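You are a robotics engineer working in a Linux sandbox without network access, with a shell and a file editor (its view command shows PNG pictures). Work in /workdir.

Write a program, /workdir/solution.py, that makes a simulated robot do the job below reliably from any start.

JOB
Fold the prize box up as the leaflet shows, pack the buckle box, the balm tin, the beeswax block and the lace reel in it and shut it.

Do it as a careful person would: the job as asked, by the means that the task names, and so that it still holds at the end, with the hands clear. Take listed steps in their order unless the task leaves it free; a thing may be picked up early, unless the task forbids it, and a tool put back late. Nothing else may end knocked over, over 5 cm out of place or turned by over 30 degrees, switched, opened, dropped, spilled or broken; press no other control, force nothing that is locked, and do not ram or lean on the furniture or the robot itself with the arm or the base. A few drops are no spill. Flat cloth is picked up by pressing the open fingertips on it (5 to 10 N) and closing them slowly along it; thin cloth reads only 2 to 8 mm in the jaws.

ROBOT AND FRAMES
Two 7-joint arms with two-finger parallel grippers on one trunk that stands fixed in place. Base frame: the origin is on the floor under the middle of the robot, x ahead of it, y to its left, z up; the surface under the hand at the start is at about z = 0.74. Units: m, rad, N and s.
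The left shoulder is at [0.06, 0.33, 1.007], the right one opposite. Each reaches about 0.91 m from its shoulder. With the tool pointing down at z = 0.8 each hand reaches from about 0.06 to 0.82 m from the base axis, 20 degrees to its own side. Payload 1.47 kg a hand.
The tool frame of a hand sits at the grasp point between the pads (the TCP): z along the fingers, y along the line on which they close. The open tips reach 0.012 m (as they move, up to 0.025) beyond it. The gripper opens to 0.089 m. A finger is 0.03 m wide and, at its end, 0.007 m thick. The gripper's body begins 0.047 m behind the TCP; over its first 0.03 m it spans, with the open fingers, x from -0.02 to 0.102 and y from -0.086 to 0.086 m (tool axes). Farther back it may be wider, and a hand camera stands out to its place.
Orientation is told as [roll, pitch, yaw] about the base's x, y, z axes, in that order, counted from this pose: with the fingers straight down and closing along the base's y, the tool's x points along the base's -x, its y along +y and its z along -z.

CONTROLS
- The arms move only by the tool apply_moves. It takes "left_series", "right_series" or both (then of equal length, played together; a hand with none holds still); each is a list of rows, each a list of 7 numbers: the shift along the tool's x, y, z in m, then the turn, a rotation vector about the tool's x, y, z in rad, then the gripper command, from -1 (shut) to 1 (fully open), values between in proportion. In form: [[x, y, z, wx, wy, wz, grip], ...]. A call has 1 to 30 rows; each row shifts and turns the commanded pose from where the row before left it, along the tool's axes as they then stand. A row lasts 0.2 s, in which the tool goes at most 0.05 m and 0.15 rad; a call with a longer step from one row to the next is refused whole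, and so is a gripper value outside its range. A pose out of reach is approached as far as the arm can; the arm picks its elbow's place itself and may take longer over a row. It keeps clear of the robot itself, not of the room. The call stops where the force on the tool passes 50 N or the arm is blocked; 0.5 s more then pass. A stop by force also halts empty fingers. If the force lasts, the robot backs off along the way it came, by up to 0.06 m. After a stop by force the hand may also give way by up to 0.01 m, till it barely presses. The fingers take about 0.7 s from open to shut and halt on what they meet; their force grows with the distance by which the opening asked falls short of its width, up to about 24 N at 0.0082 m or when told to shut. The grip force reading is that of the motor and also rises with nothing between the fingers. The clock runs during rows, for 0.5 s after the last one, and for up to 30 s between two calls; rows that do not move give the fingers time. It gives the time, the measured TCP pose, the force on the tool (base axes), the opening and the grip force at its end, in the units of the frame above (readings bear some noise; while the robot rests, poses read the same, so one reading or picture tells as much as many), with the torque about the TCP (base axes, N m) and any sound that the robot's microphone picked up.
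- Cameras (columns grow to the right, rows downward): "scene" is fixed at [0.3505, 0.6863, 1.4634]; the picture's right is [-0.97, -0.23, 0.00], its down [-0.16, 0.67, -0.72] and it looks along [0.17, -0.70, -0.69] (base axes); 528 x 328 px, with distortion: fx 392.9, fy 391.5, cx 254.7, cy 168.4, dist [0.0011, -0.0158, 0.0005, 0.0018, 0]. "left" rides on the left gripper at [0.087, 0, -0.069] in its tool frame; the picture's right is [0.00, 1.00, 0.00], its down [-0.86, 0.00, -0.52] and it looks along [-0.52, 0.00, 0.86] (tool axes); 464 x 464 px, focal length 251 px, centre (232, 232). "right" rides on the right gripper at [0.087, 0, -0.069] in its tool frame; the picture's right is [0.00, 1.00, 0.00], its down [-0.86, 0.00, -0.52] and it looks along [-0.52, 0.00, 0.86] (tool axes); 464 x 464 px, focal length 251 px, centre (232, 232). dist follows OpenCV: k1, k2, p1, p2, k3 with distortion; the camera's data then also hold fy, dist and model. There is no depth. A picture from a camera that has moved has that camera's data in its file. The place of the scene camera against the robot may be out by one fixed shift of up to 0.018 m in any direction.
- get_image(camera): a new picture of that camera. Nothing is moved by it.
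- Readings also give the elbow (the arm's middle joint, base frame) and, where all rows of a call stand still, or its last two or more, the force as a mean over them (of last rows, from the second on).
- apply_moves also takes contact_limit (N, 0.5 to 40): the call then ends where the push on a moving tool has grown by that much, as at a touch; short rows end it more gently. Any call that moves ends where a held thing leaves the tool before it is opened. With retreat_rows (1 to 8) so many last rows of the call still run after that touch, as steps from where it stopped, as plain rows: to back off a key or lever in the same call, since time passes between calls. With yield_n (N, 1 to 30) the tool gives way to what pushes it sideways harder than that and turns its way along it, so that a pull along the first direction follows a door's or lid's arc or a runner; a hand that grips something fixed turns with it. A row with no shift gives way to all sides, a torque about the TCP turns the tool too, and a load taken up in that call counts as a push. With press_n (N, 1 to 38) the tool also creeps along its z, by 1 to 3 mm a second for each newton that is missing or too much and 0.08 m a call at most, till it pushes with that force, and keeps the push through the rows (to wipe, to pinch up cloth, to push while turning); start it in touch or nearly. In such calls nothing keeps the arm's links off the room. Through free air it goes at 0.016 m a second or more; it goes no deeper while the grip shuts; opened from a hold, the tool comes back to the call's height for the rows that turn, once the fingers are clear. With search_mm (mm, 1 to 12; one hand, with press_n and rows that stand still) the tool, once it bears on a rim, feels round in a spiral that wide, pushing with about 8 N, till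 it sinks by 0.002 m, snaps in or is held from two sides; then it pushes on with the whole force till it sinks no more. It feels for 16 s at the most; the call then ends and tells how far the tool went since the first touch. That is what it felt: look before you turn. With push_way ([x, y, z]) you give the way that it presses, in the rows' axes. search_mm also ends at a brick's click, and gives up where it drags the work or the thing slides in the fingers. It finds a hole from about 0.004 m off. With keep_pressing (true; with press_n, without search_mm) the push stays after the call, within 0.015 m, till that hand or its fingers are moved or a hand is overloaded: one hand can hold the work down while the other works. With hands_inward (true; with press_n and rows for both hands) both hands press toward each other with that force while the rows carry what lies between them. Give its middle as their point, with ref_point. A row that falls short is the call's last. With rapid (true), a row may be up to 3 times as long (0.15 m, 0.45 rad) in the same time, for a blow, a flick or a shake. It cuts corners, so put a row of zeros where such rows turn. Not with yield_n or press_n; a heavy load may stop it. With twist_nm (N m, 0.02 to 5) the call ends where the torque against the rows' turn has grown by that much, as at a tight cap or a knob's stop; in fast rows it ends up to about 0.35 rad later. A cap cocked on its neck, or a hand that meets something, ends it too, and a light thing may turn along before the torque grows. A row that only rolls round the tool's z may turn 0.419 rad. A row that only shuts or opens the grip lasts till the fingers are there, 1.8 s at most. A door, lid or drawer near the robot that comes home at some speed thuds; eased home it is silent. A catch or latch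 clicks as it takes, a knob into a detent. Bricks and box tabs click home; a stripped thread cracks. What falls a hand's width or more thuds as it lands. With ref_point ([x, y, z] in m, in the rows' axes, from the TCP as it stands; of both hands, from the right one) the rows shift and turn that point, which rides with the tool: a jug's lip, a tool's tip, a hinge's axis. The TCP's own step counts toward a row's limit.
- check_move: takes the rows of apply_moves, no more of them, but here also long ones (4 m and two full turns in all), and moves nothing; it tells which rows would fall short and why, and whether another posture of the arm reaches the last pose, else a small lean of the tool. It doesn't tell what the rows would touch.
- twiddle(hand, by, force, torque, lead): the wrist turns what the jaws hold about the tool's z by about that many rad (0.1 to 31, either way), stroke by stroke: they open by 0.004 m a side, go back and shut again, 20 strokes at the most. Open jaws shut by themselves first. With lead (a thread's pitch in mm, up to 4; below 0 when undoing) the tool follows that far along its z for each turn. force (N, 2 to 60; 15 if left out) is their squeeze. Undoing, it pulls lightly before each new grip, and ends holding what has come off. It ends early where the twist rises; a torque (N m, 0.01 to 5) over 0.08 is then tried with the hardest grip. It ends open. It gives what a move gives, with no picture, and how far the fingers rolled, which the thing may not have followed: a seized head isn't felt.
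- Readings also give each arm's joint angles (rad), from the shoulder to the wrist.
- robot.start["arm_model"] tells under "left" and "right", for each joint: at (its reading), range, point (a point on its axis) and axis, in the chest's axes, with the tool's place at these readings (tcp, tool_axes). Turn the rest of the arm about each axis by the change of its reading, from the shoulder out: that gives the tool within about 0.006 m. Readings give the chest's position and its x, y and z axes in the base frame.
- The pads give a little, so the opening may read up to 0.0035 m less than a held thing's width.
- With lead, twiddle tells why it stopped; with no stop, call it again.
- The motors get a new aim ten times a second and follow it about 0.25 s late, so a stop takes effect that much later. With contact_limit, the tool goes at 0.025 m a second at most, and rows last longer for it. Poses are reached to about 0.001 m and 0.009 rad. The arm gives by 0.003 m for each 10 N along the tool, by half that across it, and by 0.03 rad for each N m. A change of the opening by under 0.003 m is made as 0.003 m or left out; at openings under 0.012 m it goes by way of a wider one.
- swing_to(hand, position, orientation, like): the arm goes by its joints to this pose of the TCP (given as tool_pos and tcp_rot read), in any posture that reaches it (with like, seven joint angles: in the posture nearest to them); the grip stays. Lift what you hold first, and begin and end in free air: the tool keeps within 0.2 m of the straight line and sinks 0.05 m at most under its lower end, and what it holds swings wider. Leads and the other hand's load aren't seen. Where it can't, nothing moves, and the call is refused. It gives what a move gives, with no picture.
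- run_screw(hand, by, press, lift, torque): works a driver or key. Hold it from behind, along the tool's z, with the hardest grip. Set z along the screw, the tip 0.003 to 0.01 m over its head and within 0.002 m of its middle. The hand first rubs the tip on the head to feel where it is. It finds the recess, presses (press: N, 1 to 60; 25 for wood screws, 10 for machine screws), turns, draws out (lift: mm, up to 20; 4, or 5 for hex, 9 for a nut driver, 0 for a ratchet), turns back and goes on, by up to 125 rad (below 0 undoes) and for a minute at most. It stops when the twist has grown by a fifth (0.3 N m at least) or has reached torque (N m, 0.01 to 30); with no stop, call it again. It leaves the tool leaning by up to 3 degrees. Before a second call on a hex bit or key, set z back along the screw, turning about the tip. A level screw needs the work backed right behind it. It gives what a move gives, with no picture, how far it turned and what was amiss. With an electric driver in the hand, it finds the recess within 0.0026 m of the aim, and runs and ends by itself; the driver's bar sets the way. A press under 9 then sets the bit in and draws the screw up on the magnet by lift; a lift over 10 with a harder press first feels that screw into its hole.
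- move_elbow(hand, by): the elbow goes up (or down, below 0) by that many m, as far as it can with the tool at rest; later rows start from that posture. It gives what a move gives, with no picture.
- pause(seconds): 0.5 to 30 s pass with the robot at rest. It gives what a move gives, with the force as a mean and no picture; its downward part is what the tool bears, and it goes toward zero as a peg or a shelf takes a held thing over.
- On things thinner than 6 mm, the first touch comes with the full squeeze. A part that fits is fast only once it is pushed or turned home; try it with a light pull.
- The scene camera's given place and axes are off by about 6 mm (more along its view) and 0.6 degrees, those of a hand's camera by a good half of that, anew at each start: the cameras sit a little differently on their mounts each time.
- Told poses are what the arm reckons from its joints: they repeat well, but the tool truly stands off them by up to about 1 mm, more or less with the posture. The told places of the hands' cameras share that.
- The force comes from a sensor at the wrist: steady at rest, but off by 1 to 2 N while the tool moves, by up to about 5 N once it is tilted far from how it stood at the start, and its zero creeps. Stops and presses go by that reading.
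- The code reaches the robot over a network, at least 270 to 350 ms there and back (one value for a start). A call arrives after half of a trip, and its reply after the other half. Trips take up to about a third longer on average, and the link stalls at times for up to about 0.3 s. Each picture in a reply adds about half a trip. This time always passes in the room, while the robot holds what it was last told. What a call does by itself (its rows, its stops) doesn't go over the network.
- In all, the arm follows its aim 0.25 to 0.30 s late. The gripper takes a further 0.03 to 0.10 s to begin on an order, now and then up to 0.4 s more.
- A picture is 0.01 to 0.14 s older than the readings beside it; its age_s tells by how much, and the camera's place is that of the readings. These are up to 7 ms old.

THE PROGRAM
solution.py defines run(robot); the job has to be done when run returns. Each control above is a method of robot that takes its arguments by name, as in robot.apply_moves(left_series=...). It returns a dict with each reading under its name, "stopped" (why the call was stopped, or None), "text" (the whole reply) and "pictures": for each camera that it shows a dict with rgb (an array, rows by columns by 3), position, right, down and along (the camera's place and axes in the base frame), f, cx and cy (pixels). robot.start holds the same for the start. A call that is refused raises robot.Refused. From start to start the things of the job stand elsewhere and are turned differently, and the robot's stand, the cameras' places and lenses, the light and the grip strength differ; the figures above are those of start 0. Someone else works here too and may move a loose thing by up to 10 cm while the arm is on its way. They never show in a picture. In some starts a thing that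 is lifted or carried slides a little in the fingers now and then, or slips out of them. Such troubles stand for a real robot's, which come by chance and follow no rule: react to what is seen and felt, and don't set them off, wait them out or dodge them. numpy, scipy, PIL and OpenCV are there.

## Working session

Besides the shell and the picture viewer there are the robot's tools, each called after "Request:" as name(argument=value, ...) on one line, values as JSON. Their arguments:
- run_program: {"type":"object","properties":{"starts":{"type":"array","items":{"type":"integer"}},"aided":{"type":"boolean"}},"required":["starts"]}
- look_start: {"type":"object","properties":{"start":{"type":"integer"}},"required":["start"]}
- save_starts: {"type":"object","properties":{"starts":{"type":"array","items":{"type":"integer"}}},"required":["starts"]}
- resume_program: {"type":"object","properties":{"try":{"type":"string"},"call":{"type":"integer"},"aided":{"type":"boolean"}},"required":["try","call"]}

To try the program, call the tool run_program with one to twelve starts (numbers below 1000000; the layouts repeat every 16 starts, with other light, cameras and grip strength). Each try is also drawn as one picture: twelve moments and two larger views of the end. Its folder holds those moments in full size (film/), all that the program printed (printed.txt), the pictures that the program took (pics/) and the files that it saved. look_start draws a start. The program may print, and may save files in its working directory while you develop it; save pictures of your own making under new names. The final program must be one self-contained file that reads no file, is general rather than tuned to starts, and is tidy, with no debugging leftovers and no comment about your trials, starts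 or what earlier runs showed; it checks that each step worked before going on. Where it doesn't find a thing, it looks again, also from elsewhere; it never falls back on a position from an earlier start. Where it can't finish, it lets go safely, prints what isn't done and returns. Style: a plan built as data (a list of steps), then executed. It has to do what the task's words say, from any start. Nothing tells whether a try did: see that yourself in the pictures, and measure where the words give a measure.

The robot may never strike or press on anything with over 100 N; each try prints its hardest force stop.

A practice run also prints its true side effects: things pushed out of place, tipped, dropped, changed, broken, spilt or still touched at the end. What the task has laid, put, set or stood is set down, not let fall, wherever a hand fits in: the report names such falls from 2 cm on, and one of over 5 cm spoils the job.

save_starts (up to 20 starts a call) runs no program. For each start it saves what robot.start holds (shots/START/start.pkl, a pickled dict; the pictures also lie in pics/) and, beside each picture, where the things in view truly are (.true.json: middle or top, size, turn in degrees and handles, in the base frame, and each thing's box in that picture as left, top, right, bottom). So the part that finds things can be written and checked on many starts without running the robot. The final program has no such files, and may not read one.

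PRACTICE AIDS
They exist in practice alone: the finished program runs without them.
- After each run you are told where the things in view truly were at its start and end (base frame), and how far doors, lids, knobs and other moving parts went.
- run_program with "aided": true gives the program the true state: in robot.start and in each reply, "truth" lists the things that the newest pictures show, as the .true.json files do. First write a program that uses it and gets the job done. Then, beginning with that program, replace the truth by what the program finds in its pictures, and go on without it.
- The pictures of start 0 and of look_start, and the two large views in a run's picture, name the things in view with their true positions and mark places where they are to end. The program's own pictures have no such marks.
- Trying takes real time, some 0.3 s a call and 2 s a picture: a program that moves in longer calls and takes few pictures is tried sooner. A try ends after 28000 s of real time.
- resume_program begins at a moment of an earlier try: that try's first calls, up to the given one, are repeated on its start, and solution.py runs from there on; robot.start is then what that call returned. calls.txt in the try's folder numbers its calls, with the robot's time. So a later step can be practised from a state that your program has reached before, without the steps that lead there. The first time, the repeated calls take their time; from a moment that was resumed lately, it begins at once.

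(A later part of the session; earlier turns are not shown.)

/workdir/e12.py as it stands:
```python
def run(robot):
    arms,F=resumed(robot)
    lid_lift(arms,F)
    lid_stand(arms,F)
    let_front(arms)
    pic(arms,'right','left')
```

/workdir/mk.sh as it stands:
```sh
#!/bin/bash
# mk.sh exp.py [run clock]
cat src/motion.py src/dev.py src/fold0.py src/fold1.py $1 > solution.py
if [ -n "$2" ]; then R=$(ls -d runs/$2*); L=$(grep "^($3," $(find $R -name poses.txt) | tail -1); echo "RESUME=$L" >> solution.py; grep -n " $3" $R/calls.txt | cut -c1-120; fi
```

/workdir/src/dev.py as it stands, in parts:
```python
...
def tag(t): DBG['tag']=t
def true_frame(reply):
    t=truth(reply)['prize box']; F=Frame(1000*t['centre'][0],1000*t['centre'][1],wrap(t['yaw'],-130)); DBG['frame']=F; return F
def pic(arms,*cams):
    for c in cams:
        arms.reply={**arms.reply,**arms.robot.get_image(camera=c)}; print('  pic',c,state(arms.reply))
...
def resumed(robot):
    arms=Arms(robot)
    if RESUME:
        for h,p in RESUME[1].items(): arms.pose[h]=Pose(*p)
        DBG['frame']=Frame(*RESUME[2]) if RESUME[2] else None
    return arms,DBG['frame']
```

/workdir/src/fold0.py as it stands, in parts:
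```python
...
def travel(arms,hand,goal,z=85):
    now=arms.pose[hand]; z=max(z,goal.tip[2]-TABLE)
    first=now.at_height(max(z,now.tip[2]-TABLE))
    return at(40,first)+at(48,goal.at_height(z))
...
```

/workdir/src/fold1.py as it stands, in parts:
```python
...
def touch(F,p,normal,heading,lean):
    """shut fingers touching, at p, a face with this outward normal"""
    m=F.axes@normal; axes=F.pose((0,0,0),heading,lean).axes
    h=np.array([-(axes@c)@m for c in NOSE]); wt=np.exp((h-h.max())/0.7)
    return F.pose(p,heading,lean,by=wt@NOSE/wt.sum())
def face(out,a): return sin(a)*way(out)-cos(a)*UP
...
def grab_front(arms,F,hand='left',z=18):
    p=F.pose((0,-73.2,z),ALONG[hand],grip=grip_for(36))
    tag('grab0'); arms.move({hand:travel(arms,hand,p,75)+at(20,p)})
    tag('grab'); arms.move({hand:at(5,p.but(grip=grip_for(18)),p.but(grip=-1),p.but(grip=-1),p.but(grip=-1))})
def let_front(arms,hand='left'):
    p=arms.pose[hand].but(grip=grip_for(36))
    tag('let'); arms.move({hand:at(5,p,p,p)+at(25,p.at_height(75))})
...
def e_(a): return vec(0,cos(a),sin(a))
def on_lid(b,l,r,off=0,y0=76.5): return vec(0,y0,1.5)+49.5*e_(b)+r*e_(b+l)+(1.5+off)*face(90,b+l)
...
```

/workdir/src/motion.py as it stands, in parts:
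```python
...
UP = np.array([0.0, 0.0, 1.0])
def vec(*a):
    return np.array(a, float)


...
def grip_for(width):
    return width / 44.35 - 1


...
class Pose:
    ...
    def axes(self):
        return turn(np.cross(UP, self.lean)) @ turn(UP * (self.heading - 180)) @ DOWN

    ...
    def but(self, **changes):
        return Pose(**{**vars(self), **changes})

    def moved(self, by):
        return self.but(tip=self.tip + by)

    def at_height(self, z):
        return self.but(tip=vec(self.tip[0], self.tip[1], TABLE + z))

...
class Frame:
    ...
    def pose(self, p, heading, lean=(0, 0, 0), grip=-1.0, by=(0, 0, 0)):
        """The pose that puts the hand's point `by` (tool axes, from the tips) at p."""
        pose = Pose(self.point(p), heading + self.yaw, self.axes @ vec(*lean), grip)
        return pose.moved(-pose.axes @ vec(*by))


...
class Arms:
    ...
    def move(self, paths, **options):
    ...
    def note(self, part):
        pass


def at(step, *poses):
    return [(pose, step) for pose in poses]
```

Request:
resume_program(try="runs/037_start11", call=160, aided=true)

```text
start 11: the program ran to its end; ended at 462 s after 16 calls; force stops 0; side effects: none; picture: runs/038_start11/film.png
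truly, at the start (base frame, m): prize box middle [0.411, -0.125, 0.741], turned -90.0 degrees; buckle box middle [0.55, 0.165, 0.762], turned -147.0 degrees; prize box inside top [0.412, -0.125, 0.743], turned -90.0 degrees; balm tin middle [0.491, 0.258, 0.762], turned -147.0 degrees; beeswax block middle [0.406, 0.204, 0.761], turned -147.0 degrees; lace reel middle [0.466, 0.111, 0.762], turned -147.0 degrees; prize box back wall middle [0.512, -0.124, 0.741], turned to -0.0 degrees (shut 90.0, open 0.0); prize box left back ear middle [0.511, -0.008, 0.741], turned to 0.0 degrees (shut 90.0, open 0.0); prize box left side middle [0.41, -0.009, 0.741], turned to 0.0 degrees (shut 90.0, open 0.0); prize box lid middle [0.608, -0.124, 0.741], turned to 0.0 degrees (shut 90.0, open 0.0); prize box right back ear middle [0.512, -0.24, 0.741], turned to 0.0 degrees (shut 90.0, open 0.0); prize box right side middle [0.411, -0.241, 0.741], turned to 0.0 degrees (shut 90.0, open 0.0); prize box left lid wing middle [0.611, -0.018, 0.741], turned to 0.0 degrees (shut 90.0, open 0.0); prize box front wall middle [0.309, -0.125, 0.741], turned to -0.0 degrees (shut 90.0, open 0.0); prize box right lid wing middle [0.611, -0.23, 0.741], turned to 0.0 degrees (shut 90.0, open 0.0); small prize board middle [0.481, 0.18, 0.746], turned -147.0 degrees
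truly, at the end (base frame, m): prize box middle [0.422, -0.11, 0.741], turned -180.0 degrees; buckle box middle [0.55, 0.165, 0.762], turned -147.0 degrees; prize box inside top [0.422, -0.112, 0.743], turned -180.0 degrees; beeswax block middle [0.406, 0.204, 0.761], turned -147.0 degrees; lace reel middle [0.466, 0.111, 0.762], turned -147.0 degrees; prize box wall top middle [0.422, -0.037, 0.791], turned to 90.0 degrees (shut 90.0, open 0.0); prize box inner wall middle [0.422, -0.041, 0.766], turned to 89.1 degrees (shut 90.0, open 0.0); prize box front wall middle [0.422, -0.033, 0.766], turned to 89.4 degrees (shut 90.0, open 0.0); prize box left front ear middle [0.485, -0.037, 0.766], turned to 89.6 degrees (shut 90.0, open 0.0); prize box right side middle [0.331, -0.111, 0.766], turned to 90.0 degrees (shut 90.0, open 0.0); prize box left side middle [0.514, -0.11, 0.766], turned to 89.3 degrees (shut 90.0, open 0.0); prize box right back ear middle [0.358, -0.186, 0.766], turned to 84.3 degrees (shut 90.0, open 0.0); prize box left back ear middle [0.487, -0.187, 0.766], turned to 82.5 degrees (shut 90.0, open 0.0); prize box lid flap middle [0.423, -0.376, 0.788], turned to 85.3 degrees (shut 90.0, open 0.0); prize box back wall middle [0.423, -0.211, 0.746], turned to 9.6 degrees (shut 90.0, open 0.0); prize box left lid wing middle [0.509, -0.307, 0.778], turned to 92.9 degrees (shut 90.0, open 0.0)
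truly, parts that move: prize box back wall turns from 90 (shut) to 0 (open) degrees: -0 at the start, -0 to 9.6 on the way, 9.6 at the end; prize box left back ear turns from 90 (shut) to 0 (open) degrees: 0 at the start, 0 to 85.2 on the way, 82.5 at the end; prize box left side turns from 90 (shut) to 0 (open) degrees: 0 at the start, 0 to 90.5 on the way, 89.3 at the end; prize box lid turns from 90 (shut) to 0 (open) degrees: 0 at the start, -4.3 to 14.7 on the way, -2.4 at the end; prize box right back ear turns from 90 (shut) to 0 (open) degrees: 0 at the start, 0 to 86 on the way, 84.3 at the end; prize box right side turns from 90 (shut) to 0 (open) degrees: 0 at the start, 0 to 90.5 on the way, 90 at the end; prize box left lid wing turns from 90 (shut) to 0 (open) degrees: 0 at the start, 0 to 93.1 on the way, 92.9 at the end; prize box front wall turns from 90 (shut) to 0 (open) degrees: -0 at the start, -0 to 90.4 on the way, 89.4 at the end
grab0 t=421.8 R(0.5,269.5,14.1) e0.8/0.2 w34 box(1,-0,2) 0/0 RS=90 LS=90 RBE=84 LBE=82 FW=90 WT=91 FL=86 RW=93 LW=93 
grab t=423.9 lF(-0.1,-1.5,0.2) R(-0.4,269.1,14.4) e0.5/0.2 rF(0.6,1.2,-0.3) box(1,-0,2) 0/0 FL=90 
raise t=426.4 lF(0.1,-1.2,0.3) R(-0.3,256.4,80.8) e1.2/0.2 rF(0.6,1.2,-0.7) box(0,0,3) 0/1 LID=9 FL=77 
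raise t=429.1 lF(0.6,-1.4,0.2) R(-0.2,195.7,161.3) e0.6/0.3 rF(0.0,2.0,-0.2) box(0,0,3) 0/1 RBE=86 LBE=85 LID=15 FL=60 
raise t=432.0 lF(0.1,-1.4,0.2) rF(0.1,1.7,-0.1) box(0,0,3) 0/1 
lower t=435.7 R(0.3,233.5,154.3) e1.2/0.3 w34 box(1,1,2) 0/0 RBE=84 LBE=83 LID=-1 FL=74 
stand t=443.8 R(0.1,180.3,139.7) e0.5/0.1 rF(0.7,0.3,-0.5) box(1,1,2) 0/0 LID=-3 FL=85 
stand t=446.5 R(0.3,84.4,158.7) e0.7/0.0 box(1,1,2) 0/0 BW=9 
stand t=448.8 R(0.6,23.7,153.4) e1.0/0.1 box(1,1,2) 0/0 
stand t=453.7 box(1,1,2) 0/0 
back t=457.8 lF(0.8,-0.3,0.4) R(-0.3,207.1,215.0) e0.7/0.2 box(1,1,2) 0/0 
let t=460.3 L(0.6,-73.0,75.4) e0.8/0.3 w36 box(1,-0,1) 0/0 
  pic right box(1,-0,1) 0/0 LFE=90 IW=89
  pic left box(1,-0,1) 0/0
```

View /workdir/runs/038_start11/film.png

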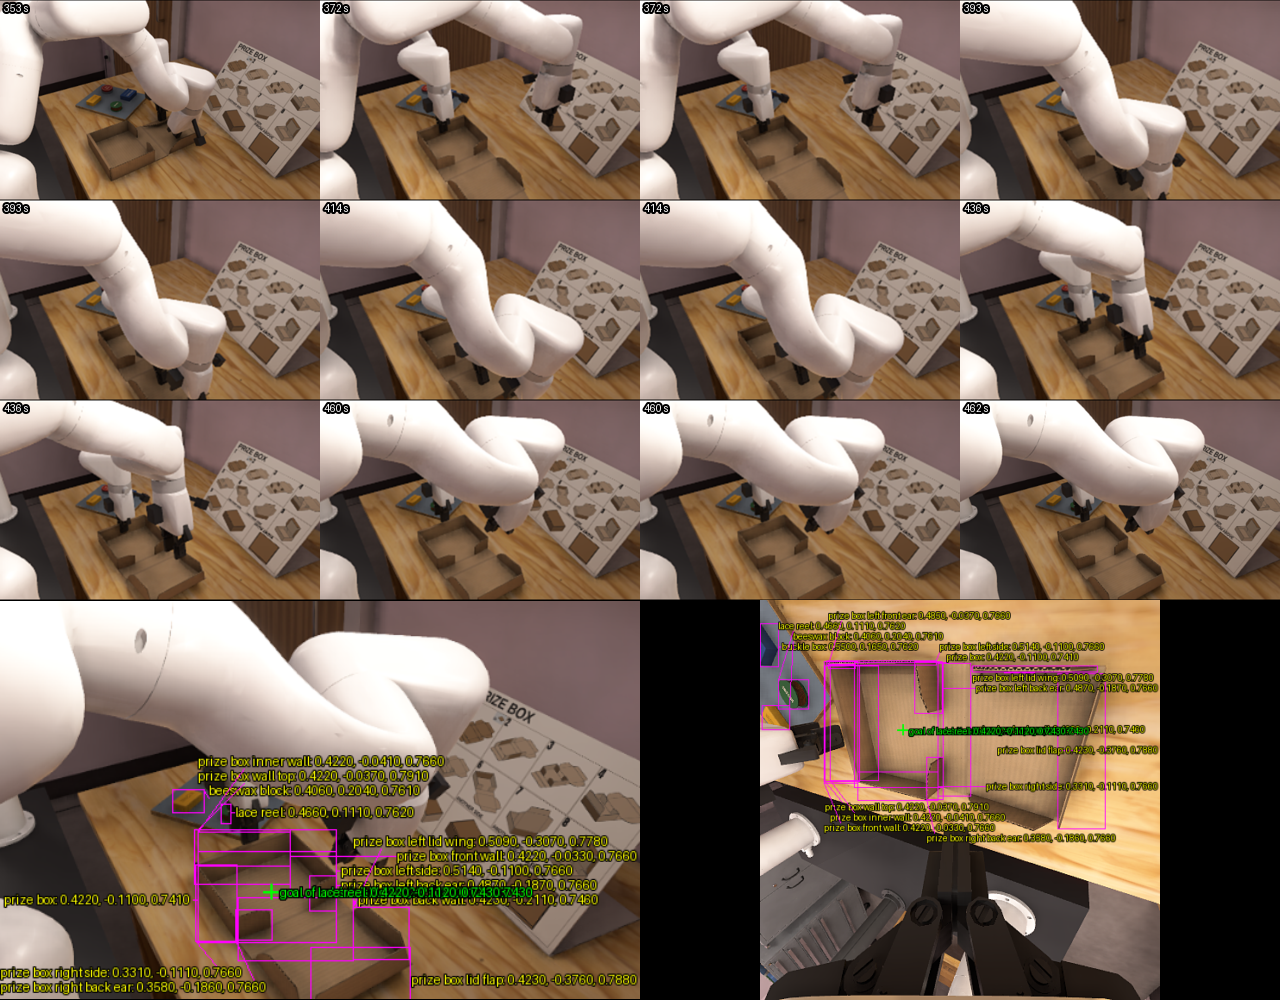

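```bash
cd /workdir && cat >> src/fold1.py <<'EOF'
def lid_lift(arms,F,top=62):
    hand='right'; hd=180
    def G(b,grip=-1,up=0):
        tilt=min(25,0.6*b); a=90+tilt
        return F.pose(vec(0,76.5,1.5)+(192.5+min(1.5,b/5))*e_(b)+(13+up)*e_(a),hd,(0,-tilt,0),grip)
    wide=grip_for(34)
    tag('grab0'); arms.move({hand:travel(arms,hand,G(0,wide),70)+at(20,G(0,wide))})
    tag('grab'); arms.move({hand:at(5,G(0,grip_for(12)),G(0),G(0),G(0))})
    for bs in ((5,10,15,20),(30,40,50,top)):
        tag('raise'); arms.move({hand:at(12,*[G(b) for b in bs])})
    arms.reply=arms.robot.pause(seconds=2); arms.note({})
    tag('lower'); arms.move({hand:at(15,G(50),G(40),G(30),G(20))+at(5,*[G(20,wide)]*3)+at(20,G(20,wide,50))})
    tag('shut'); arms.move({hand:at(5,G(20,-1,50))})
def push_pose(F,b,l,off=0,r=120):
    a=b+l; lean=np.interp(a,[50,100,170],[38,25,12])
    if a<52: return F.pose(on_lid(b,l,144.5)+vec(0,off,0),180,(0,lean,0),by=(0,-13,-np.interp(a,[6,14],[8,23])))
    return touch(F,on_lid(b,l,r,off),face(90,a),180,(0,lean,0))
def lid_stand(arms,F):
    hand='right'
    first=push_pose(F,6,0,22)
    tag('behind'); arms.move({hand:travel(arms,hand,first,120)+at(25,first)})
    for ks in (((6,0),(14,0),(25,1),(35,2),(45,3),(55,4)),((65,5),(75,6),(85,7)),((91,12),(92,20),(92,27))):
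        tag('stand'); arms.move({hand:at(12,*[push_pose(F,*k) for k in ks])})
    arms.reply=arms.robot.pause(seconds=4); arms.note({})
    tag('back'); arms.move({hand:at(18,*[push_pose(F,*k) for k in ((85,18),(70,14),(55,10),(40,8),(30,5))])+at(25,push_pose(F,30,5,25),push_pose(F,30,5,25).at_height(215))})
EOF
./mk.sh e12.py 037 419.3
```

```text
160:160 419.3 s apply_moves
```

Request:
resume_program(try="runs/037_start11", call=160, aided=true)

```text
start 11: the program ran to its end; ended at 466 s after 16 calls; force stops 0; side effects: none; picture: runs/039_start11/film.png
truly, at the start (base frame, m): prize box middle [0.411, -0.125, 0.741], turned -90.0 degrees; buckle box middle [0.55, 0.165, 0.762], turned -147.0 degrees; prize box inside top [0.412, -0.125, 0.743], turned -90.0 degrees; balm tin middle [0.491, 0.258, 0.762], turned -147.0 degrees; beeswax block middle [0.406, 0.204, 0.761], turned -147.0 degrees; lace reel middle [0.466, 0.111, 0.762], turned -147.0 degrees; prize box back wall middle [0.512, -0.124, 0.741], turned to -0.0 degrees (shut 90.0, open 0.0); prize box left back ear middle [0.511, -0.008, 0.741], turned to 0.0 degrees (shut 90.0, open 0.0); prize box left side middle [0.41, -0.009, 0.741], turned to 0.0 degrees (shut 90.0, open 0.0); prize box lid middle [0.608, -0.124, 0.741], turned to 0.0 degrees (shut 90.0, open 0.0); prize box right back ear middle [0.512, -0.24, 0.741], turned to 0.0 degrees (shut 90.0, open 0.0); prize box right side middle [0.411, -0.241, 0.741], turned to 0.0 degrees (shut 90.0, open 0.0); prize box left lid wing middle [0.611, -0.018, 0.741], turned to 0.0 degrees (shut 90.0, open 0.0); prize box front wall middle [0.309, -0.125, 0.741], turned to -0.0 degrees (shut 90.0, open 0.0);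 prize box right lid wing middle [0.611, -0.23, 0.741], turned to 0.0 degrees (shut 90.0, open 0.0); small prize board middle [0.481, 0.18, 0.746], turned -147.0 degrees
truly, at the end (base frame, m): prize box middle [0.422, -0.11, 0.741], turned -180.0 degrees; buckle box middle [0.55, 0.165, 0.762], turned -147.0 degrees; prize box inside top [0.422, -0.112, 0.743], turned -180.0 degrees; balm tin middle [0.491, 0.258, 0.762], turned -147.0 degrees; beeswax block middle [0.406, 0.204, 0.761], turned -147.0 degrees; lace reel middle [0.466, 0.111, 0.762], turned -147.0 degrees; prize box wall top middle [0.422, -0.037, 0.791], turned to 90.0 degrees (shut 90.0, open 0.0); prize box inner wall middle [0.422, -0.041, 0.766], turned to 89.1 degrees (shut 90.0, open 0.0); prize box front wall middle [0.422, -0.033, 0.766], turned to 89.4 degrees (shut 90.0, open 0.0); prize box left front ear middle [0.484, -0.037, 0.766], turned to 89.6 degrees (shut 90.0, open 0.0); prize box lid flap middle [0.423, -0.294, 0.905], turned to 78.3 degrees (shut 90.0, open 0.0); prize box left side middle [0.514, -0.11, 0.766], turned to 89.3 degrees (shut 90.0, open 0.0); prize box right side middle [0.331, -0.111, 0.766], turned to 89.8 degrees (shut 90.0, open 0.0); prize box left back ear middle [0.487, -0.185, 0.766], turned to 85.7 degrees (shut 90.0, open 0.0); prize box right back ear middle [0.358, -0.186, 0.766], turned to 86.3 degrees (shut 90.0, open 0.0); prize box lid middle [0.423, -0.265, 0.833], turned to 10.7 degrees (shut 90.0, open 0.0)
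truly, parts that move: prize box back wall turns from 90 (shut) to 0 (open) degrees: -0 at the start, -0 to 90.5 on the way, 43.1 at the end; prize box left back ear turns from 90 (shut) to 0 (open) degrees: 0 at the start, 0 to 90.1 on the way, 85.7 at the end; prize box left side turns from 90 (shut) to 0 (open) degrees: 0 at the start, 0 to 90.5 on the way, 89.3 at the end; prize box lid turns from 90 (shut) to 0 (open) degrees: 0 at the start, -0.3 to 26 on the way, 10.7 at the end; prize box right back ear turns from 90 (shut) to 0 (open) degrees: 0 at the start, 0 to 87.2 on the way, 86.3 at the end; prize box right side turns from 90 (shut) to 0 (open) degrees: 0 at the start, 0 to 90.5 on the way, 89.8 at the end; prize box left lid wing turns from 90 (shut) to 0 (open) degrees: 0 at the start, 0 to 92.9 on the way, 92.9 at the end; prize box front wall turns from 90 (shut) to 0 (open) degrees: -0 at the start, -0 to 90.5 on the way, 89.4 at the end
grab0 t=421.6 R(-0.5,269.6,14.4) e0.8/0.1 w34 box(1,-0,2) 0/0 RS=90 LS=90 LFE=90 RBE=84 LBE=82 FW=90 WT=91 IW=90 FL=86 RW=93 LW=93 
grab t=423.8 lF(0.2,-1.5,0.6) R(0.1,269.1,14.5) e0.1/0.1 rF(0.5,1.1,-0.4) box(1,-0,2) 0/0 FL=90 
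raise t=426.3 lF(0.7,-0.6,0.5) R(0.1,256.2,80.5) e0.2/0.5 rF(0.4,0.3,-1.3) box(0,1,4) 0/1 LID=9 FL=80 
raise t=429.8 lF(0.5,-1.4,0.1) R(0.5,162.7,184.5) e0.8/0.2 rF(0.3,1.3,-0.1) box(1,1,3) 0/1 RBE=87 LBE=87 LID=13 FL=50 
raise t=432.8 lF(0.5,-1.2,0.1) rF(0.5,1.2,-0.2) box(1,-0,3) 0/1 
lower t=437.7 R(-0.2,246.6,129.8) e1.0/0.4 w34 box(1,1,2) 0/0 RBE=84 LBE=83 LID=-0 FL=82 
stand t=446.8 lF(0.5,-0.9,0.0) R(0.1,174.4,131.1) e0.3/0.2 rF(0.2,0.8,-0.5) box(1,1,2) 0/0 LBE=87 BW=52 LID=9 
stand t=449.5 lF(0.2,-1.1,0.2) R(0.0,85.2,159.0) e1.2/0.1 rF(0.5,0.6,-0.5) box(1,1,3) 0/1 LBE=89 BW=83 
stand t=451.8 lF(0.9,-7.1,0.7) R(-1.2,26.4,154.3) e2.6/0.2 rF(1.0,8.3,2.9) box(-0,-2,3) 0/1 BW=90 LID=26 FL=80 
stand t=456.7 lF(2.2,-8.6,2.4) rF(0.1,7.8,1.7) box(-0,-3,2) 0/1 
back t=462.1 R(0.1,259.2,214.8) e0.5/0.2 box(1,1,2) 0/0 RBE=86 LBE=86 BW=43 LID=11 
let t=464.6 L(-0.1,-73.4,75.1) e0.2/0.2 w36 box(1,-0,1) 0/0 
  pic right box(1,-0,1) 0/0
  pic left box(1,-0,1) 0/0
```

```bash
cd /workdir && cat >> src/fold1.py <<'EOF'
def lid_shut(arms,F):
    B=lambda z,off=0,y=-78:touch(F,vec(0,y-off,z),vec(0,-1,0),540,(0,-25,0))
    first=push_pose(F,30,5,20)
    tag('behind'); arms.move({'right':travel(arms,'right',first,215)+at(25,first),'left':travel(arms,'left',B(46,8),90)+at(25,B(46,8))+at(4,B(46,0.5))})
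    for ks in (((32,6),(45,8),(60,8),(75,8),(88,8)),((91,15),(92,22),(92,30)),((92,38),(92,46)),((91,54),(91,60),(90,66))):
        tag('close'); arms.move({'right':at(12,*[push_pose(F,*k,r=np.interp(k[1],[10,50],[120,105])) for k in ks])})
    pic(arms,'left')
    tag('tuck'); arms.move({'left':at(10,B(46,12),B(78,12))+at(4,B(78,0,-62))})
    tag('tuck'); arms.move({'left':at(4,B(70,0,-63.5)),'right':at(4,push_pose(F,90,72,r=105))})
    for l in (75,79):
        tag('enter'); arms.move({'right':at(3,push_pose(F,90,l,r=105))})
    tag('tuck'); arms.move({'left':at(6,B(70,12),B(46,12),B(46,0.5))})
    for l in (84,88,90,91.5):
        tag('press'); arms.move({'right':at(3,push_pose(F,90,l,r=105))})
    arms.reply=arms.robot.pause(seconds=4); arms.note({})
    tag('free'); arms.move({'right':at(4,arms.pose['right'].moved(UP*20))+at(25,arms.pose['right'].at_height(200)),'left':at(6,B(46,15))})
    arms.reply=arms.robot.pause(seconds=4); arms.note({})
EOF
cat > e12.py <<'EOF'
def run(robot):
    arms,F=resumed(robot)
    tag('shut'); arms.move({'left':at(5,arms.pose['left'].but(grip=-1))})
    lid_shut(arms,F)
    pic(arms,'right','left')
EOF
./mk.sh e12.py 039 464.6
```

```text
174:174 464.6 s apply_moves
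```

Request:
resume_program(try="runs/039_start11", call=174, aided=true)

```text
start 11: the program ran to its end; ended at 511 s after 21 calls; force stops 0; side effects: none; picture: runs/040_start11/film.png
truly, at the start (base frame, m): prize box middle [0.411, -0.125, 0.741], turned -90.0 degrees; buckle box middle [0.55, 0.165, 0.762], turned -147.0 degrees; prize box inside top [0.412, -0.125, 0.743], turned -90.0 degrees; balm tin middle [0.491, 0.258, 0.762], turned -147.0 degrees; beeswax block middle [0.406, 0.204, 0.761], turned -147.0 degrees; lace reel middle [0.466, 0.111, 0.762], turned -147.0 degrees; prize box back wall middle [0.512, -0.124, 0.741], turned to -0.0 degrees (shut 90.0, open 0.0); prize box left back ear middle [0.511, -0.008, 0.741], turned to 0.0 degrees (shut 90.0, open 0.0); prize box left side middle [0.41, -0.009, 0.741], turned to 0.0 degrees (shut 90.0, open 0.0); prize box lid middle [0.608, -0.124, 0.741], turned to 0.0 degrees (shut 90.0, open 0.0); prize box right back ear middle [0.512, -0.24, 0.741], turned to 0.0 degrees (shut 90.0, open 0.0); prize box right side middle [0.411, -0.241, 0.741], turned to 0.0 degrees (shut 90.0, open 0.0); prize box left lid wing middle [0.611, -0.018, 0.741], turned to 0.0 degrees (shut 90.0, open 0.0); prize box front wall middle [0.309, -0.125, 0.741], turned to -0.0 degrees (shut 90.0, open 0.0); prize box right lid wing middle [0.611, -0.23, 0.741], turned to 0.0 degrees (shut 90.0, open 0.0); small prize board middle [0.481, 0.18, 0.746], turned -147.0 degrees
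truly, at the end (base frame, m): prize box middle [0.422, -0.127, 0.741], turned -180.0 degrees; buckle box middle [0.55, 0.165, 0.762], turned -147.0 degrees; prize box inside top [0.422, -0.129, 0.743], turned -180.0 degrees; balm tin middle [0.491, 0.258, 0.762], turned -147.0 degrees; beeswax block middle [0.406, 0.204, 0.761], turned -147.0 degrees; lace reel middle [0.466, 0.111, 0.762], turned -147.0 degrees; prize box wall top middle [0.422, -0.054, 0.791], turned to 90.1 degrees (shut 90.0, open 0.0); prize box front wall middle [0.422, -0.05, 0.766], turned to 89.4 degrees (shut 90.0, open 0.0); prize box inner wall middle [0.422, -0.058, 0.766], turned to 89.1 degrees (shut 90.0, open 0.0); prize box lid flap middle [0.423, -0.2, 0.938], turned to 4.3 degrees (shut 90.0, open 0.0); prize box left side middle [0.514, -0.127, 0.766], turned to 89.3 degrees (shut 90.0, open 0.0); prize box right side middle [0.331, -0.128, 0.766], turned to 89.8 degrees (shut 90.0, open 0.0); prize box lid middle [0.423, -0.22, 0.849], turned to 52.4 degrees (shut 90.0, open 0.0); prize box left lid wing middle [0.509, -0.201, 0.848], turned to 92.5 degrees (shut 90.0, open 0.0); prize box right lid wing middle [0.337, -0.202, 0.848], turned to 93.1 degrees (shut 90.0, open 0.0); small prize board middle [0.481, 0.18, 0.746], turned -147.0 degrees
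truly, parts that move: prize box back wall turns from 90 (shut) to 0 (open) degrees: -0 at the start, -0 to 90.5 on the way, 90.1 at the end; prize box left back ear turns from 90 (shut) to 0 (open) degrees: 0 at the start, 0 to 90.1 on the way, 86.4 at the end; prize box left side turns from 90 (shut) to 0 (open) degrees: 0 at the start, 0 to 90.5 on the way, 89.3 at the end; prize box lid turns from 90 (shut) to 0 (open) degrees: 0 at the start, -0.3 to 89.2 on the way, 52.4 at the end; prize box right back ear turns from 90 (shut) to 0 (open) degrees: 0 at the start, 0 to 90 on the way, 86.9 at the end; prize box right side turns from 90 (shut) to 0 (open) degrees: 0 at the start, 0 to 90.5 on the way, 89.8 at the end; prize box left lid wing turns from 90 (shut) to 0 (open) degrees: 0 at the start, 0 to 92.9 on the way, 92.5 at the end; prize box front wall turns from 90 (shut) to 0 (open) degrees: -0 at the start, -0 to 90.5 on the way, 89.4 at the end
close t=473.7 R(0.0,75.9,158.6) e0.6/0.3 box(1,-0,3) 0/1 RS=90 LS=89 LFE=90 LBE=89 FW=89 WT=90 IW=89 BW=81 LID=16 FL=78 RW=93 LW=93 
close t=476.0 lF(0.3,-0.9,0.1) R(-0.4,22.8,144.1) e0.4/0.1 rF(0.5,1.3,0.9) box(1,-0,3) 0/1 BW=90 LID=31 
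close t=477.7 R(-0.6,3.3,121.3) e0.7/0.2 rF(0.9,0.8,1.0) box(1,-0,1) 0/0 LID=47 
close t=479.4 lF(-1.0,-22.0,-9.4) R(-3.9,-4.1,102.1) e12.9/0.4 rF(5.4,21.3,20.7) box(-3,0,1) 0/0 BW=84 LID=65 FL=52 
  pic left box(-3,0,1) 0/0 RBE=89 FL=48
tuck t=483.6 L(-0.6,-71.7,66.8) e1.2/0.1 lF(0.6,-3.3,0.3) rF(0.1,1.9,1.5) box(0,17,1) 0/0 LID=74 FL=8 
tuck t=485.1 L(-0.1,-72.2,58.9) e0.7/0.2 lF(-0.2,-2.3,0.3) R(-0.6,-18.8,84.4) e0.8/0.1 rF(0.9,1.2,1.3) box(0,20,1) 0/0 BW=86 LID=79 FL=-6 
enter t=486.6 lF(-0.0,-1.8,-0.1) R(-1.0,-22.2,79.5) e1.1/0.2 rF(-0.1,1.4,1.6) box(0,20,1) 0/0 FL=-17 
enter t=488.1 lF(0.3,-4.6,-3.5) R(-1.1,-25.9,75.2) e3.1/0.6 rF(0.9,4.6,5.1) box(0,20,1) 0/0 BW=90 FL=-23 
tuck t=491.2 L(0.0,-87.4,34.4) e0.2/0.1 box(1,19,1) 0/0 FL=4 
press t=492.9 lF(0.2,-1.3,0.0) R(-0.6,-32.3,64.7) e0.7/0.1 rF(0.5,1.1,1.5) box(1,18,1) 0/0 LID=84 FL=-3 
press t=494.4 lF(0.3,-0.8,-0.4) R(-0.3,-34.2,58.3) e1.0/0.2 rF(0.5,0.4,2.0) box(1,18,1) 0/0 LID=87 FL=-16 
press t=495.7 lF(0.3,-0.8,-0.4) R(-0.6,-34.2,54.7) e1.2/0.2 rF(0.8,0.2,2.1) box(1,18,1) 0/0 LID=89 FL=-20 
press t=496.8 lF(-0.1,-0.9,0.1) R(-0.8,-34.3,54.1) e3.2/0.2 rF(3.3,1.5,7.0) box(1,18,1) 0/0 
press t=501.7 rF(2.7,1.5,7.0) box(1,18,1) 0/0 
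free t=504.8 L(0.1,-102.0,34.6) e0.4/0.1 R(-0.7,-34.6,199.5) e0.8/0.1 box(1,17,1) 0/0 RBE=87 LBE=86 LID=52 FL=4 
free t=509.9 box(1,17,1) 0/0 
  pic right box(1,17,1) 0/0
  pic left box(1,17,1) 0/0
```

View /workdir/runs/040_start11/film.png

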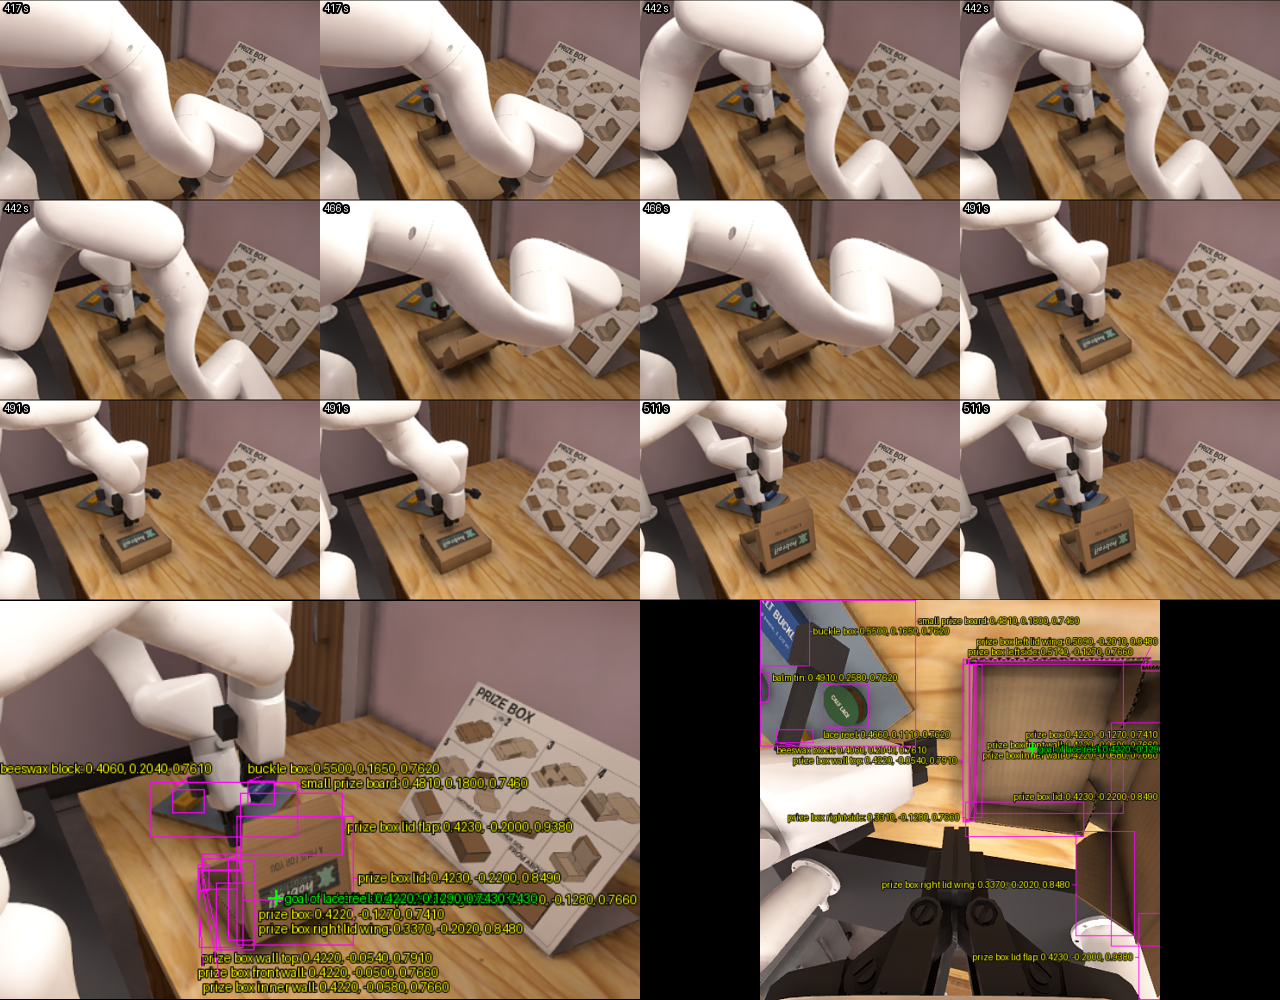

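```bash
cd /workdir && sed -i "s/B=lambda z,off=0,y=-78:touch(F,vec(0,y-off,z),vec(0,-1,0),540,(0,-25,0))/B=lambda z,off=0,y=-78:touch(F,vec(0,y-off,z),vec(0,-1,0),630,(0,-25,0))/; s/at(10,B(46,12),B(78,12))+at(4,B(78,0,-62))/at(10,B(46,12),B(78,12))+at(4,B(78,0,-62))/" src/fold1.py && ./mk.sh e12.py 039 464.6
```

```text
174:174 464.6 s apply_moves
```

Request:
resume_program(try="runs/039_start11", call=174, aided=true)

```text
start 11: the program ran to its end; ended at 513 s after 21 calls; force stops 0; side effects: none; picture: runs/041_start11/film.png
truly, at the start (base frame, m): prize box middle [0.411, -0.125, 0.741], turned -90.0 degrees; buckle box middle [0.55, 0.165, 0.762], turned -147.0 degrees; prize box inside top [0.412, -0.125, 0.743], turned -90.0 degrees; balm tin middle [0.491, 0.258, 0.762], turned -147.0 degrees; beeswax block middle [0.406, 0.204, 0.761], turned -147.0 degrees; lace reel middle [0.466, 0.111, 0.762], turned -147.0 degrees; prize box back wall middle [0.512, -0.124, 0.741], turned to -0.0 degrees (shut 90.0, open 0.0); prize box left back ear middle [0.511, -0.008, 0.741], turned to 0.0 degrees (shut 90.0, open 0.0); prize box left side middle [0.41, -0.009, 0.741], turned to 0.0 degrees (shut 90.0, open 0.0); prize box lid middle [0.608, -0.124, 0.741], turned to 0.0 degrees (shut 90.0, open 0.0); prize box right back ear middle [0.512, -0.24, 0.741], turned to 0.0 degrees (shut 90.0, open 0.0); prize box right side middle [0.411, -0.241, 0.741], turned to 0.0 degrees (shut 90.0, open 0.0); prize box left lid wing middle [0.611, -0.018, 0.741], turned to 0.0 degrees (shut 90.0, open 0.0); prize box front wall middle [0.309, -0.125, 0.741], turned to -0.0 degrees (shut 90.0, open 0.0); prize box right lid wing middle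 [0.611, -0.23, 0.741], turned to 0.0 degrees (shut 90.0, open 0.0); small prize board middle [0.481, 0.18, 0.746], turned -147.0 degrees
truly, at the end (base frame, m): prize box middle [0.422, -0.11, 0.742], turned 180.0 degrees; buckle box middle [0.55, 0.165, 0.762], turned -147.0 degrees; balm tin middle [0.491, 0.258, 0.762], turned -147.0 degrees; beeswax block middle [0.406, 0.204, 0.761], turned -147.0 degrees; lace reel middle [0.466, 0.111, 0.762], turned -147.0 degrees; prize box wall top middle [0.422, -0.037, 0.791], turned to 90.0 degrees (shut 90.0, open 0.0); prize box front wall middle [0.422, -0.033, 0.766], turned to 89.4 degrees (shut 90.0, open 0.0); prize box lid flap middle [0.422, -0.046, 0.79], turned to 91.6 degrees (shut 90.0, open 0.0); prize box inner wall middle [0.422, -0.04, 0.766], turned to 89.1 degrees (shut 90.0, open 0.0); prize box left front ear middle [0.485, -0.037, 0.766], turned to 89.6 degrees (shut 90.0, open 0.0); prize box lid middle [0.422, -0.119, 0.8], turned to 85.2 degrees (shut 90.0, open 0.0); prize box left lid wing middle [0.508, -0.113, 0.782], turned to 92.9 degrees (shut 90.0, open 0.0); prize box right lid wing middle [0.336, -0.113, 0.782], turned to 93.4 degrees (shut 90.0, open 0.0); prize box left side middle [0.514, -0.11, 0.766], turned to 89.3 degrees (shut 90.0, open 0.0); prize box right side middle [0.33, -0.11, 0.766], turned to 89.8 degrees (shut 90.0, open 0.0); small prize board middle [0.481, 0.18, 0.746], turned -147.0 degrees
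truly, parts that move: prize box back wall turns from 90 (shut) to 0 (open) degrees: -0 at the start, -0 to 90.5 on the way, 90.5 at the end; prize box left back ear turns from 90 (shut) to 0 (open) degrees: 0 at the start, 0 to 85.7 on the way, 85.7 at the end; prize box left side turns from 90 (shut) to 0 (open) degrees: 0 at the start, 0 to 89.3 on the way, 89.3 at the end; prize box lid turns from 90 (shut) to 0 (open) degrees: 0 at the start, 0 to 91.1 on the way, 85.2 at the end; prize box right back ear turns from 90 (shut) to 0 (open) degrees: 0 at the start, 0 to 86.3 on the way, 86.3 at the end; prize box right side turns from 90 (shut) to 0 (open) degrees: 0 at the start, 0 to 89.8 on the way, 89.8 at the end; prize box left lid wing turns from 90 (shut) to 0 (open) degrees: 0 at the start, 0 to 92.9 on the way, 92.9 at the end; prize box front wall turns from 90 (shut) to 0 (open) degrees: -0 at the start, -0 to 89.4 on the way, 89.4 at the end
close t=475.9 R(-0.3,75.5,159.5) e0.5/0.3 rF(0.8,0.7,0.1) box(0,1,3) 0/1 RS=90 LS=89 LFE=90 FW=89 WT=90 IW=89 LID=16 FL=78 RW=93 LW=93 
close t=478.0 lF(0.3,-1.0,0.1) R(-0.1,22.7,144.2) e0.2/0.3 rF(0.3,1.1,0.5) box(1,1,3) 0/1 LID=31 
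close t=479.7 R(-0.3,3.0,121.0) e0.5/0.2 rF(0.3,0.5,1.3) box(0,0,1) 0/0 BW=90 LID=48 
close t=481.4 R(-0.6,-13.2,93.8) e0.7/0.2 rF(0.3,1.0,0.7) box(0,0,2) 0/0 LID=65 
  pic left box(0,0,1) 0/0
tuck t=485.4 L(0.2,-76.3,71.7) e0.7/0.3 lF(-0.1,-1.4,0.3) rF(0.6,1.3,1.2) box(0,0,1) 0/0 FL=101 
tuck t=487.0 L(-0.1,-77.7,64.2) e0.9/0.2 lF(0.4,-1.0,0.5) R(-0.2,-18.6,84.5) e0.7/0.2 rF(0.6,1.1,1.0) box(1,-0,1) 0/0 LID=71 
enter t=488.4 lF(0.5,-1.9,0.4) R(-0.9,-21.8,79.8) e1.3/0.2 rF(0.1,1.7,1.8) box(0,0,2) 0/0 LID=74 
enter t=489.9 lF(0.2,-3.2,0.4) R(-0.1,-27.1,73.8) e1.1/0.4 rF(0.9,2.8,3.3) box(1,-0,1) 0/0 LID=78 
tuck t=493.1 L(0.6,-92.3,39.8) e0.6/0.2 rF(1.0,0.2,0.8) box(1,-0,1) 0/0 FL=97 
press t=494.8 R(-0.4,-32.6,64.8) e0.5/0.3 rF(0.2,0.2,0.9) box(1,-0,1) 0/0 LID=83 FL=95 
press t=496.3 R(0.5,-34.2,56.9) e0.7/0.2 rF(1.0,-0.2,1.1) box(1,-0,1) 0/0 LID=87 FL=92 
press t=497.6 R(0.1,-34.1,53.5) e0.6/0.3 rF(0.9,-0.2,0.9) box(1,-0,1) 0/0 LID=90 FL=90 
press t=498.6 R(-0.0,-34.1,50.9) e0.6/0.3 rF(0.7,-0.5,0.7) box(1,-0,1) 0/0 
press t=503.6 rF(1.0,0.1,0.5) box(1,-0,1) 0/0 
free t=506.6 L(-0.0,-106.8,39.5) e0.2/0.2 R(0.2,-34.5,199.8) e0.3/0.3 rF(0.7,0.6,-0.6) box(1,-0,2) 0/0 LID=85 
free t=511.6 box(1,-0,2) 0/0 
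  pic right box(1,-0,2) 0/0
  pic left box(1,-0,2) 0/0
```

View /workdir/runs/041_start11/film.png

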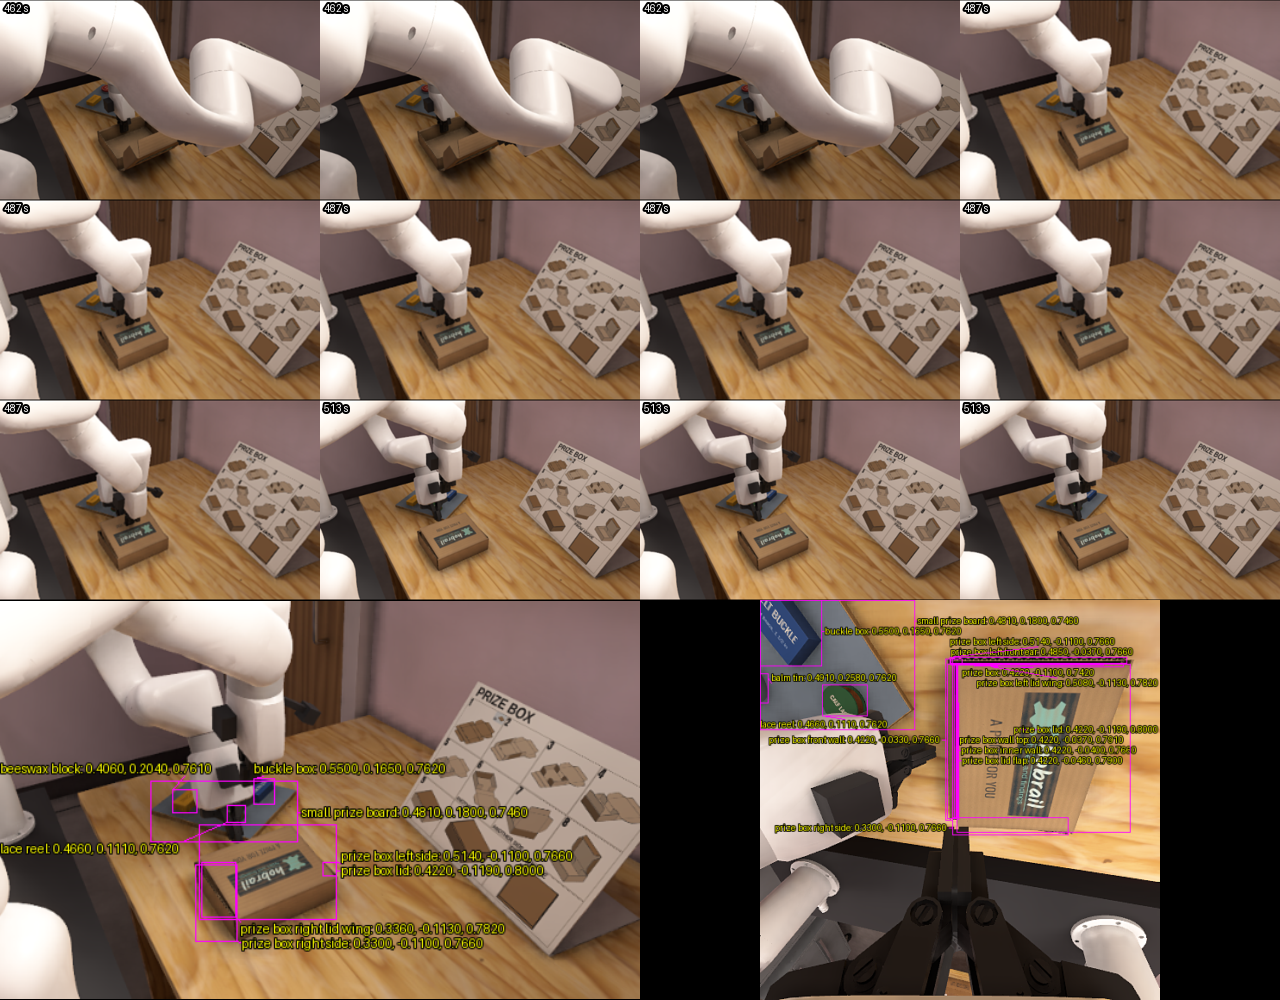

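```bash
cd /workdir && python3 - <<'EOF'
s=open('src/fold1.py').read()
s=s.replace("""    wide=grip_for(34)
    tag('grab0'); arms.move({hand:travel(arms,hand,G(0,wide),70)+at(20,G(0,wide))})
    tag('grab'); arms.move({hand:at(5,G(0,grip_for(12)),G(0),G(0),G(0))})
    for bs in ((5,10,15,20),(30,40,50,top)):""","""    wide=grip_for(44); Y=F.axes@vec(0,1,0); first=G(0,grip_for(50)).moved(Y*14)
    tag('grab0'); arms.move({hand:travel(arms,hand,first,70)+at(20,first)})
    tag('grab'); arms.move({hand:at(5,G(0,grip_for(30)),G(0,grip_for(12)),G(0),G(0),G(0))})
    for bs in ((5,10,15,20),(30,40,50,top)):""")
s=s.replace("((91,12),(92,20),(92,27))):\n        tag('stand'); arms.move({hand:at(12,*[push_pose(F,*k) for k in ks])})\n    arms.reply=arms.robot.pause(seconds=4); arms.note({})\n    tag('back'); arms.move({hand:at(18,*[push_pose(F,*k) for k in ((85,18),(70,14),(55,10),(40,8),(30,5))])","((91,12),)):\n        tag('stand'); arms.move({hand:at(12,*[push_pose(F,*k) for k in ks])})\n    arms.reply=arms.robot.pause(seconds=4); arms.note({})\n    tag('back'); arms.move({hand:at(18,*[push_pose(F,*k) for k in ((85,8),(70,6),(55,4),(40,2),(30,2))])")
s=s.replace("at(10,B(46,12),B(78,12))+at(4,B(78,0,-62))","at(10,B(46,22),B(88,22))+at(4,B(84,0,-76),B(78,0,-62))")
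s=s.replace("""    first=push_pose(F,30,5,20)
    tag('behind'); arms.move({'right':travel(arms,'right',first,215)+at(25,first),'left':travel(arms,'left',B(46,8),90)+at(25,B(46,8))+at(4,B(46,0.5))})""","""    first=push_pose(F,30,2,20)
    tag('behind'); arms.move({'right':travel(arms,'right',first,215)+at(25,first),'left':travel(arms,'left',B(40,8),90)+at(25,B(40,8))+at(4,B(40,0.5))})""")
s=s.replace("for l in (84,88,90,91.5):","for l in (84,88,90,92,93.5):")
open('src/fold1.py','w').write(s)
EOF
cat > e12.py <<'EOF'
def run(robot):
    arms,F=resumed(robot); F=true_frame(robot.start)
    grab_front(arms,F)
    lid_lift(arms,F)
    lid_stand(arms,F)
    let_front(arms)
    tag('shut'); arms.move({'left':at(5,arms.pose['left'].but(grip=-1))})
    lid_shut(arms,F)
    pic(arms,'right','left')
EOF
./mk.sh e12.py 037 399.3
```

```text
153:153 399.3 s apply_moves
```

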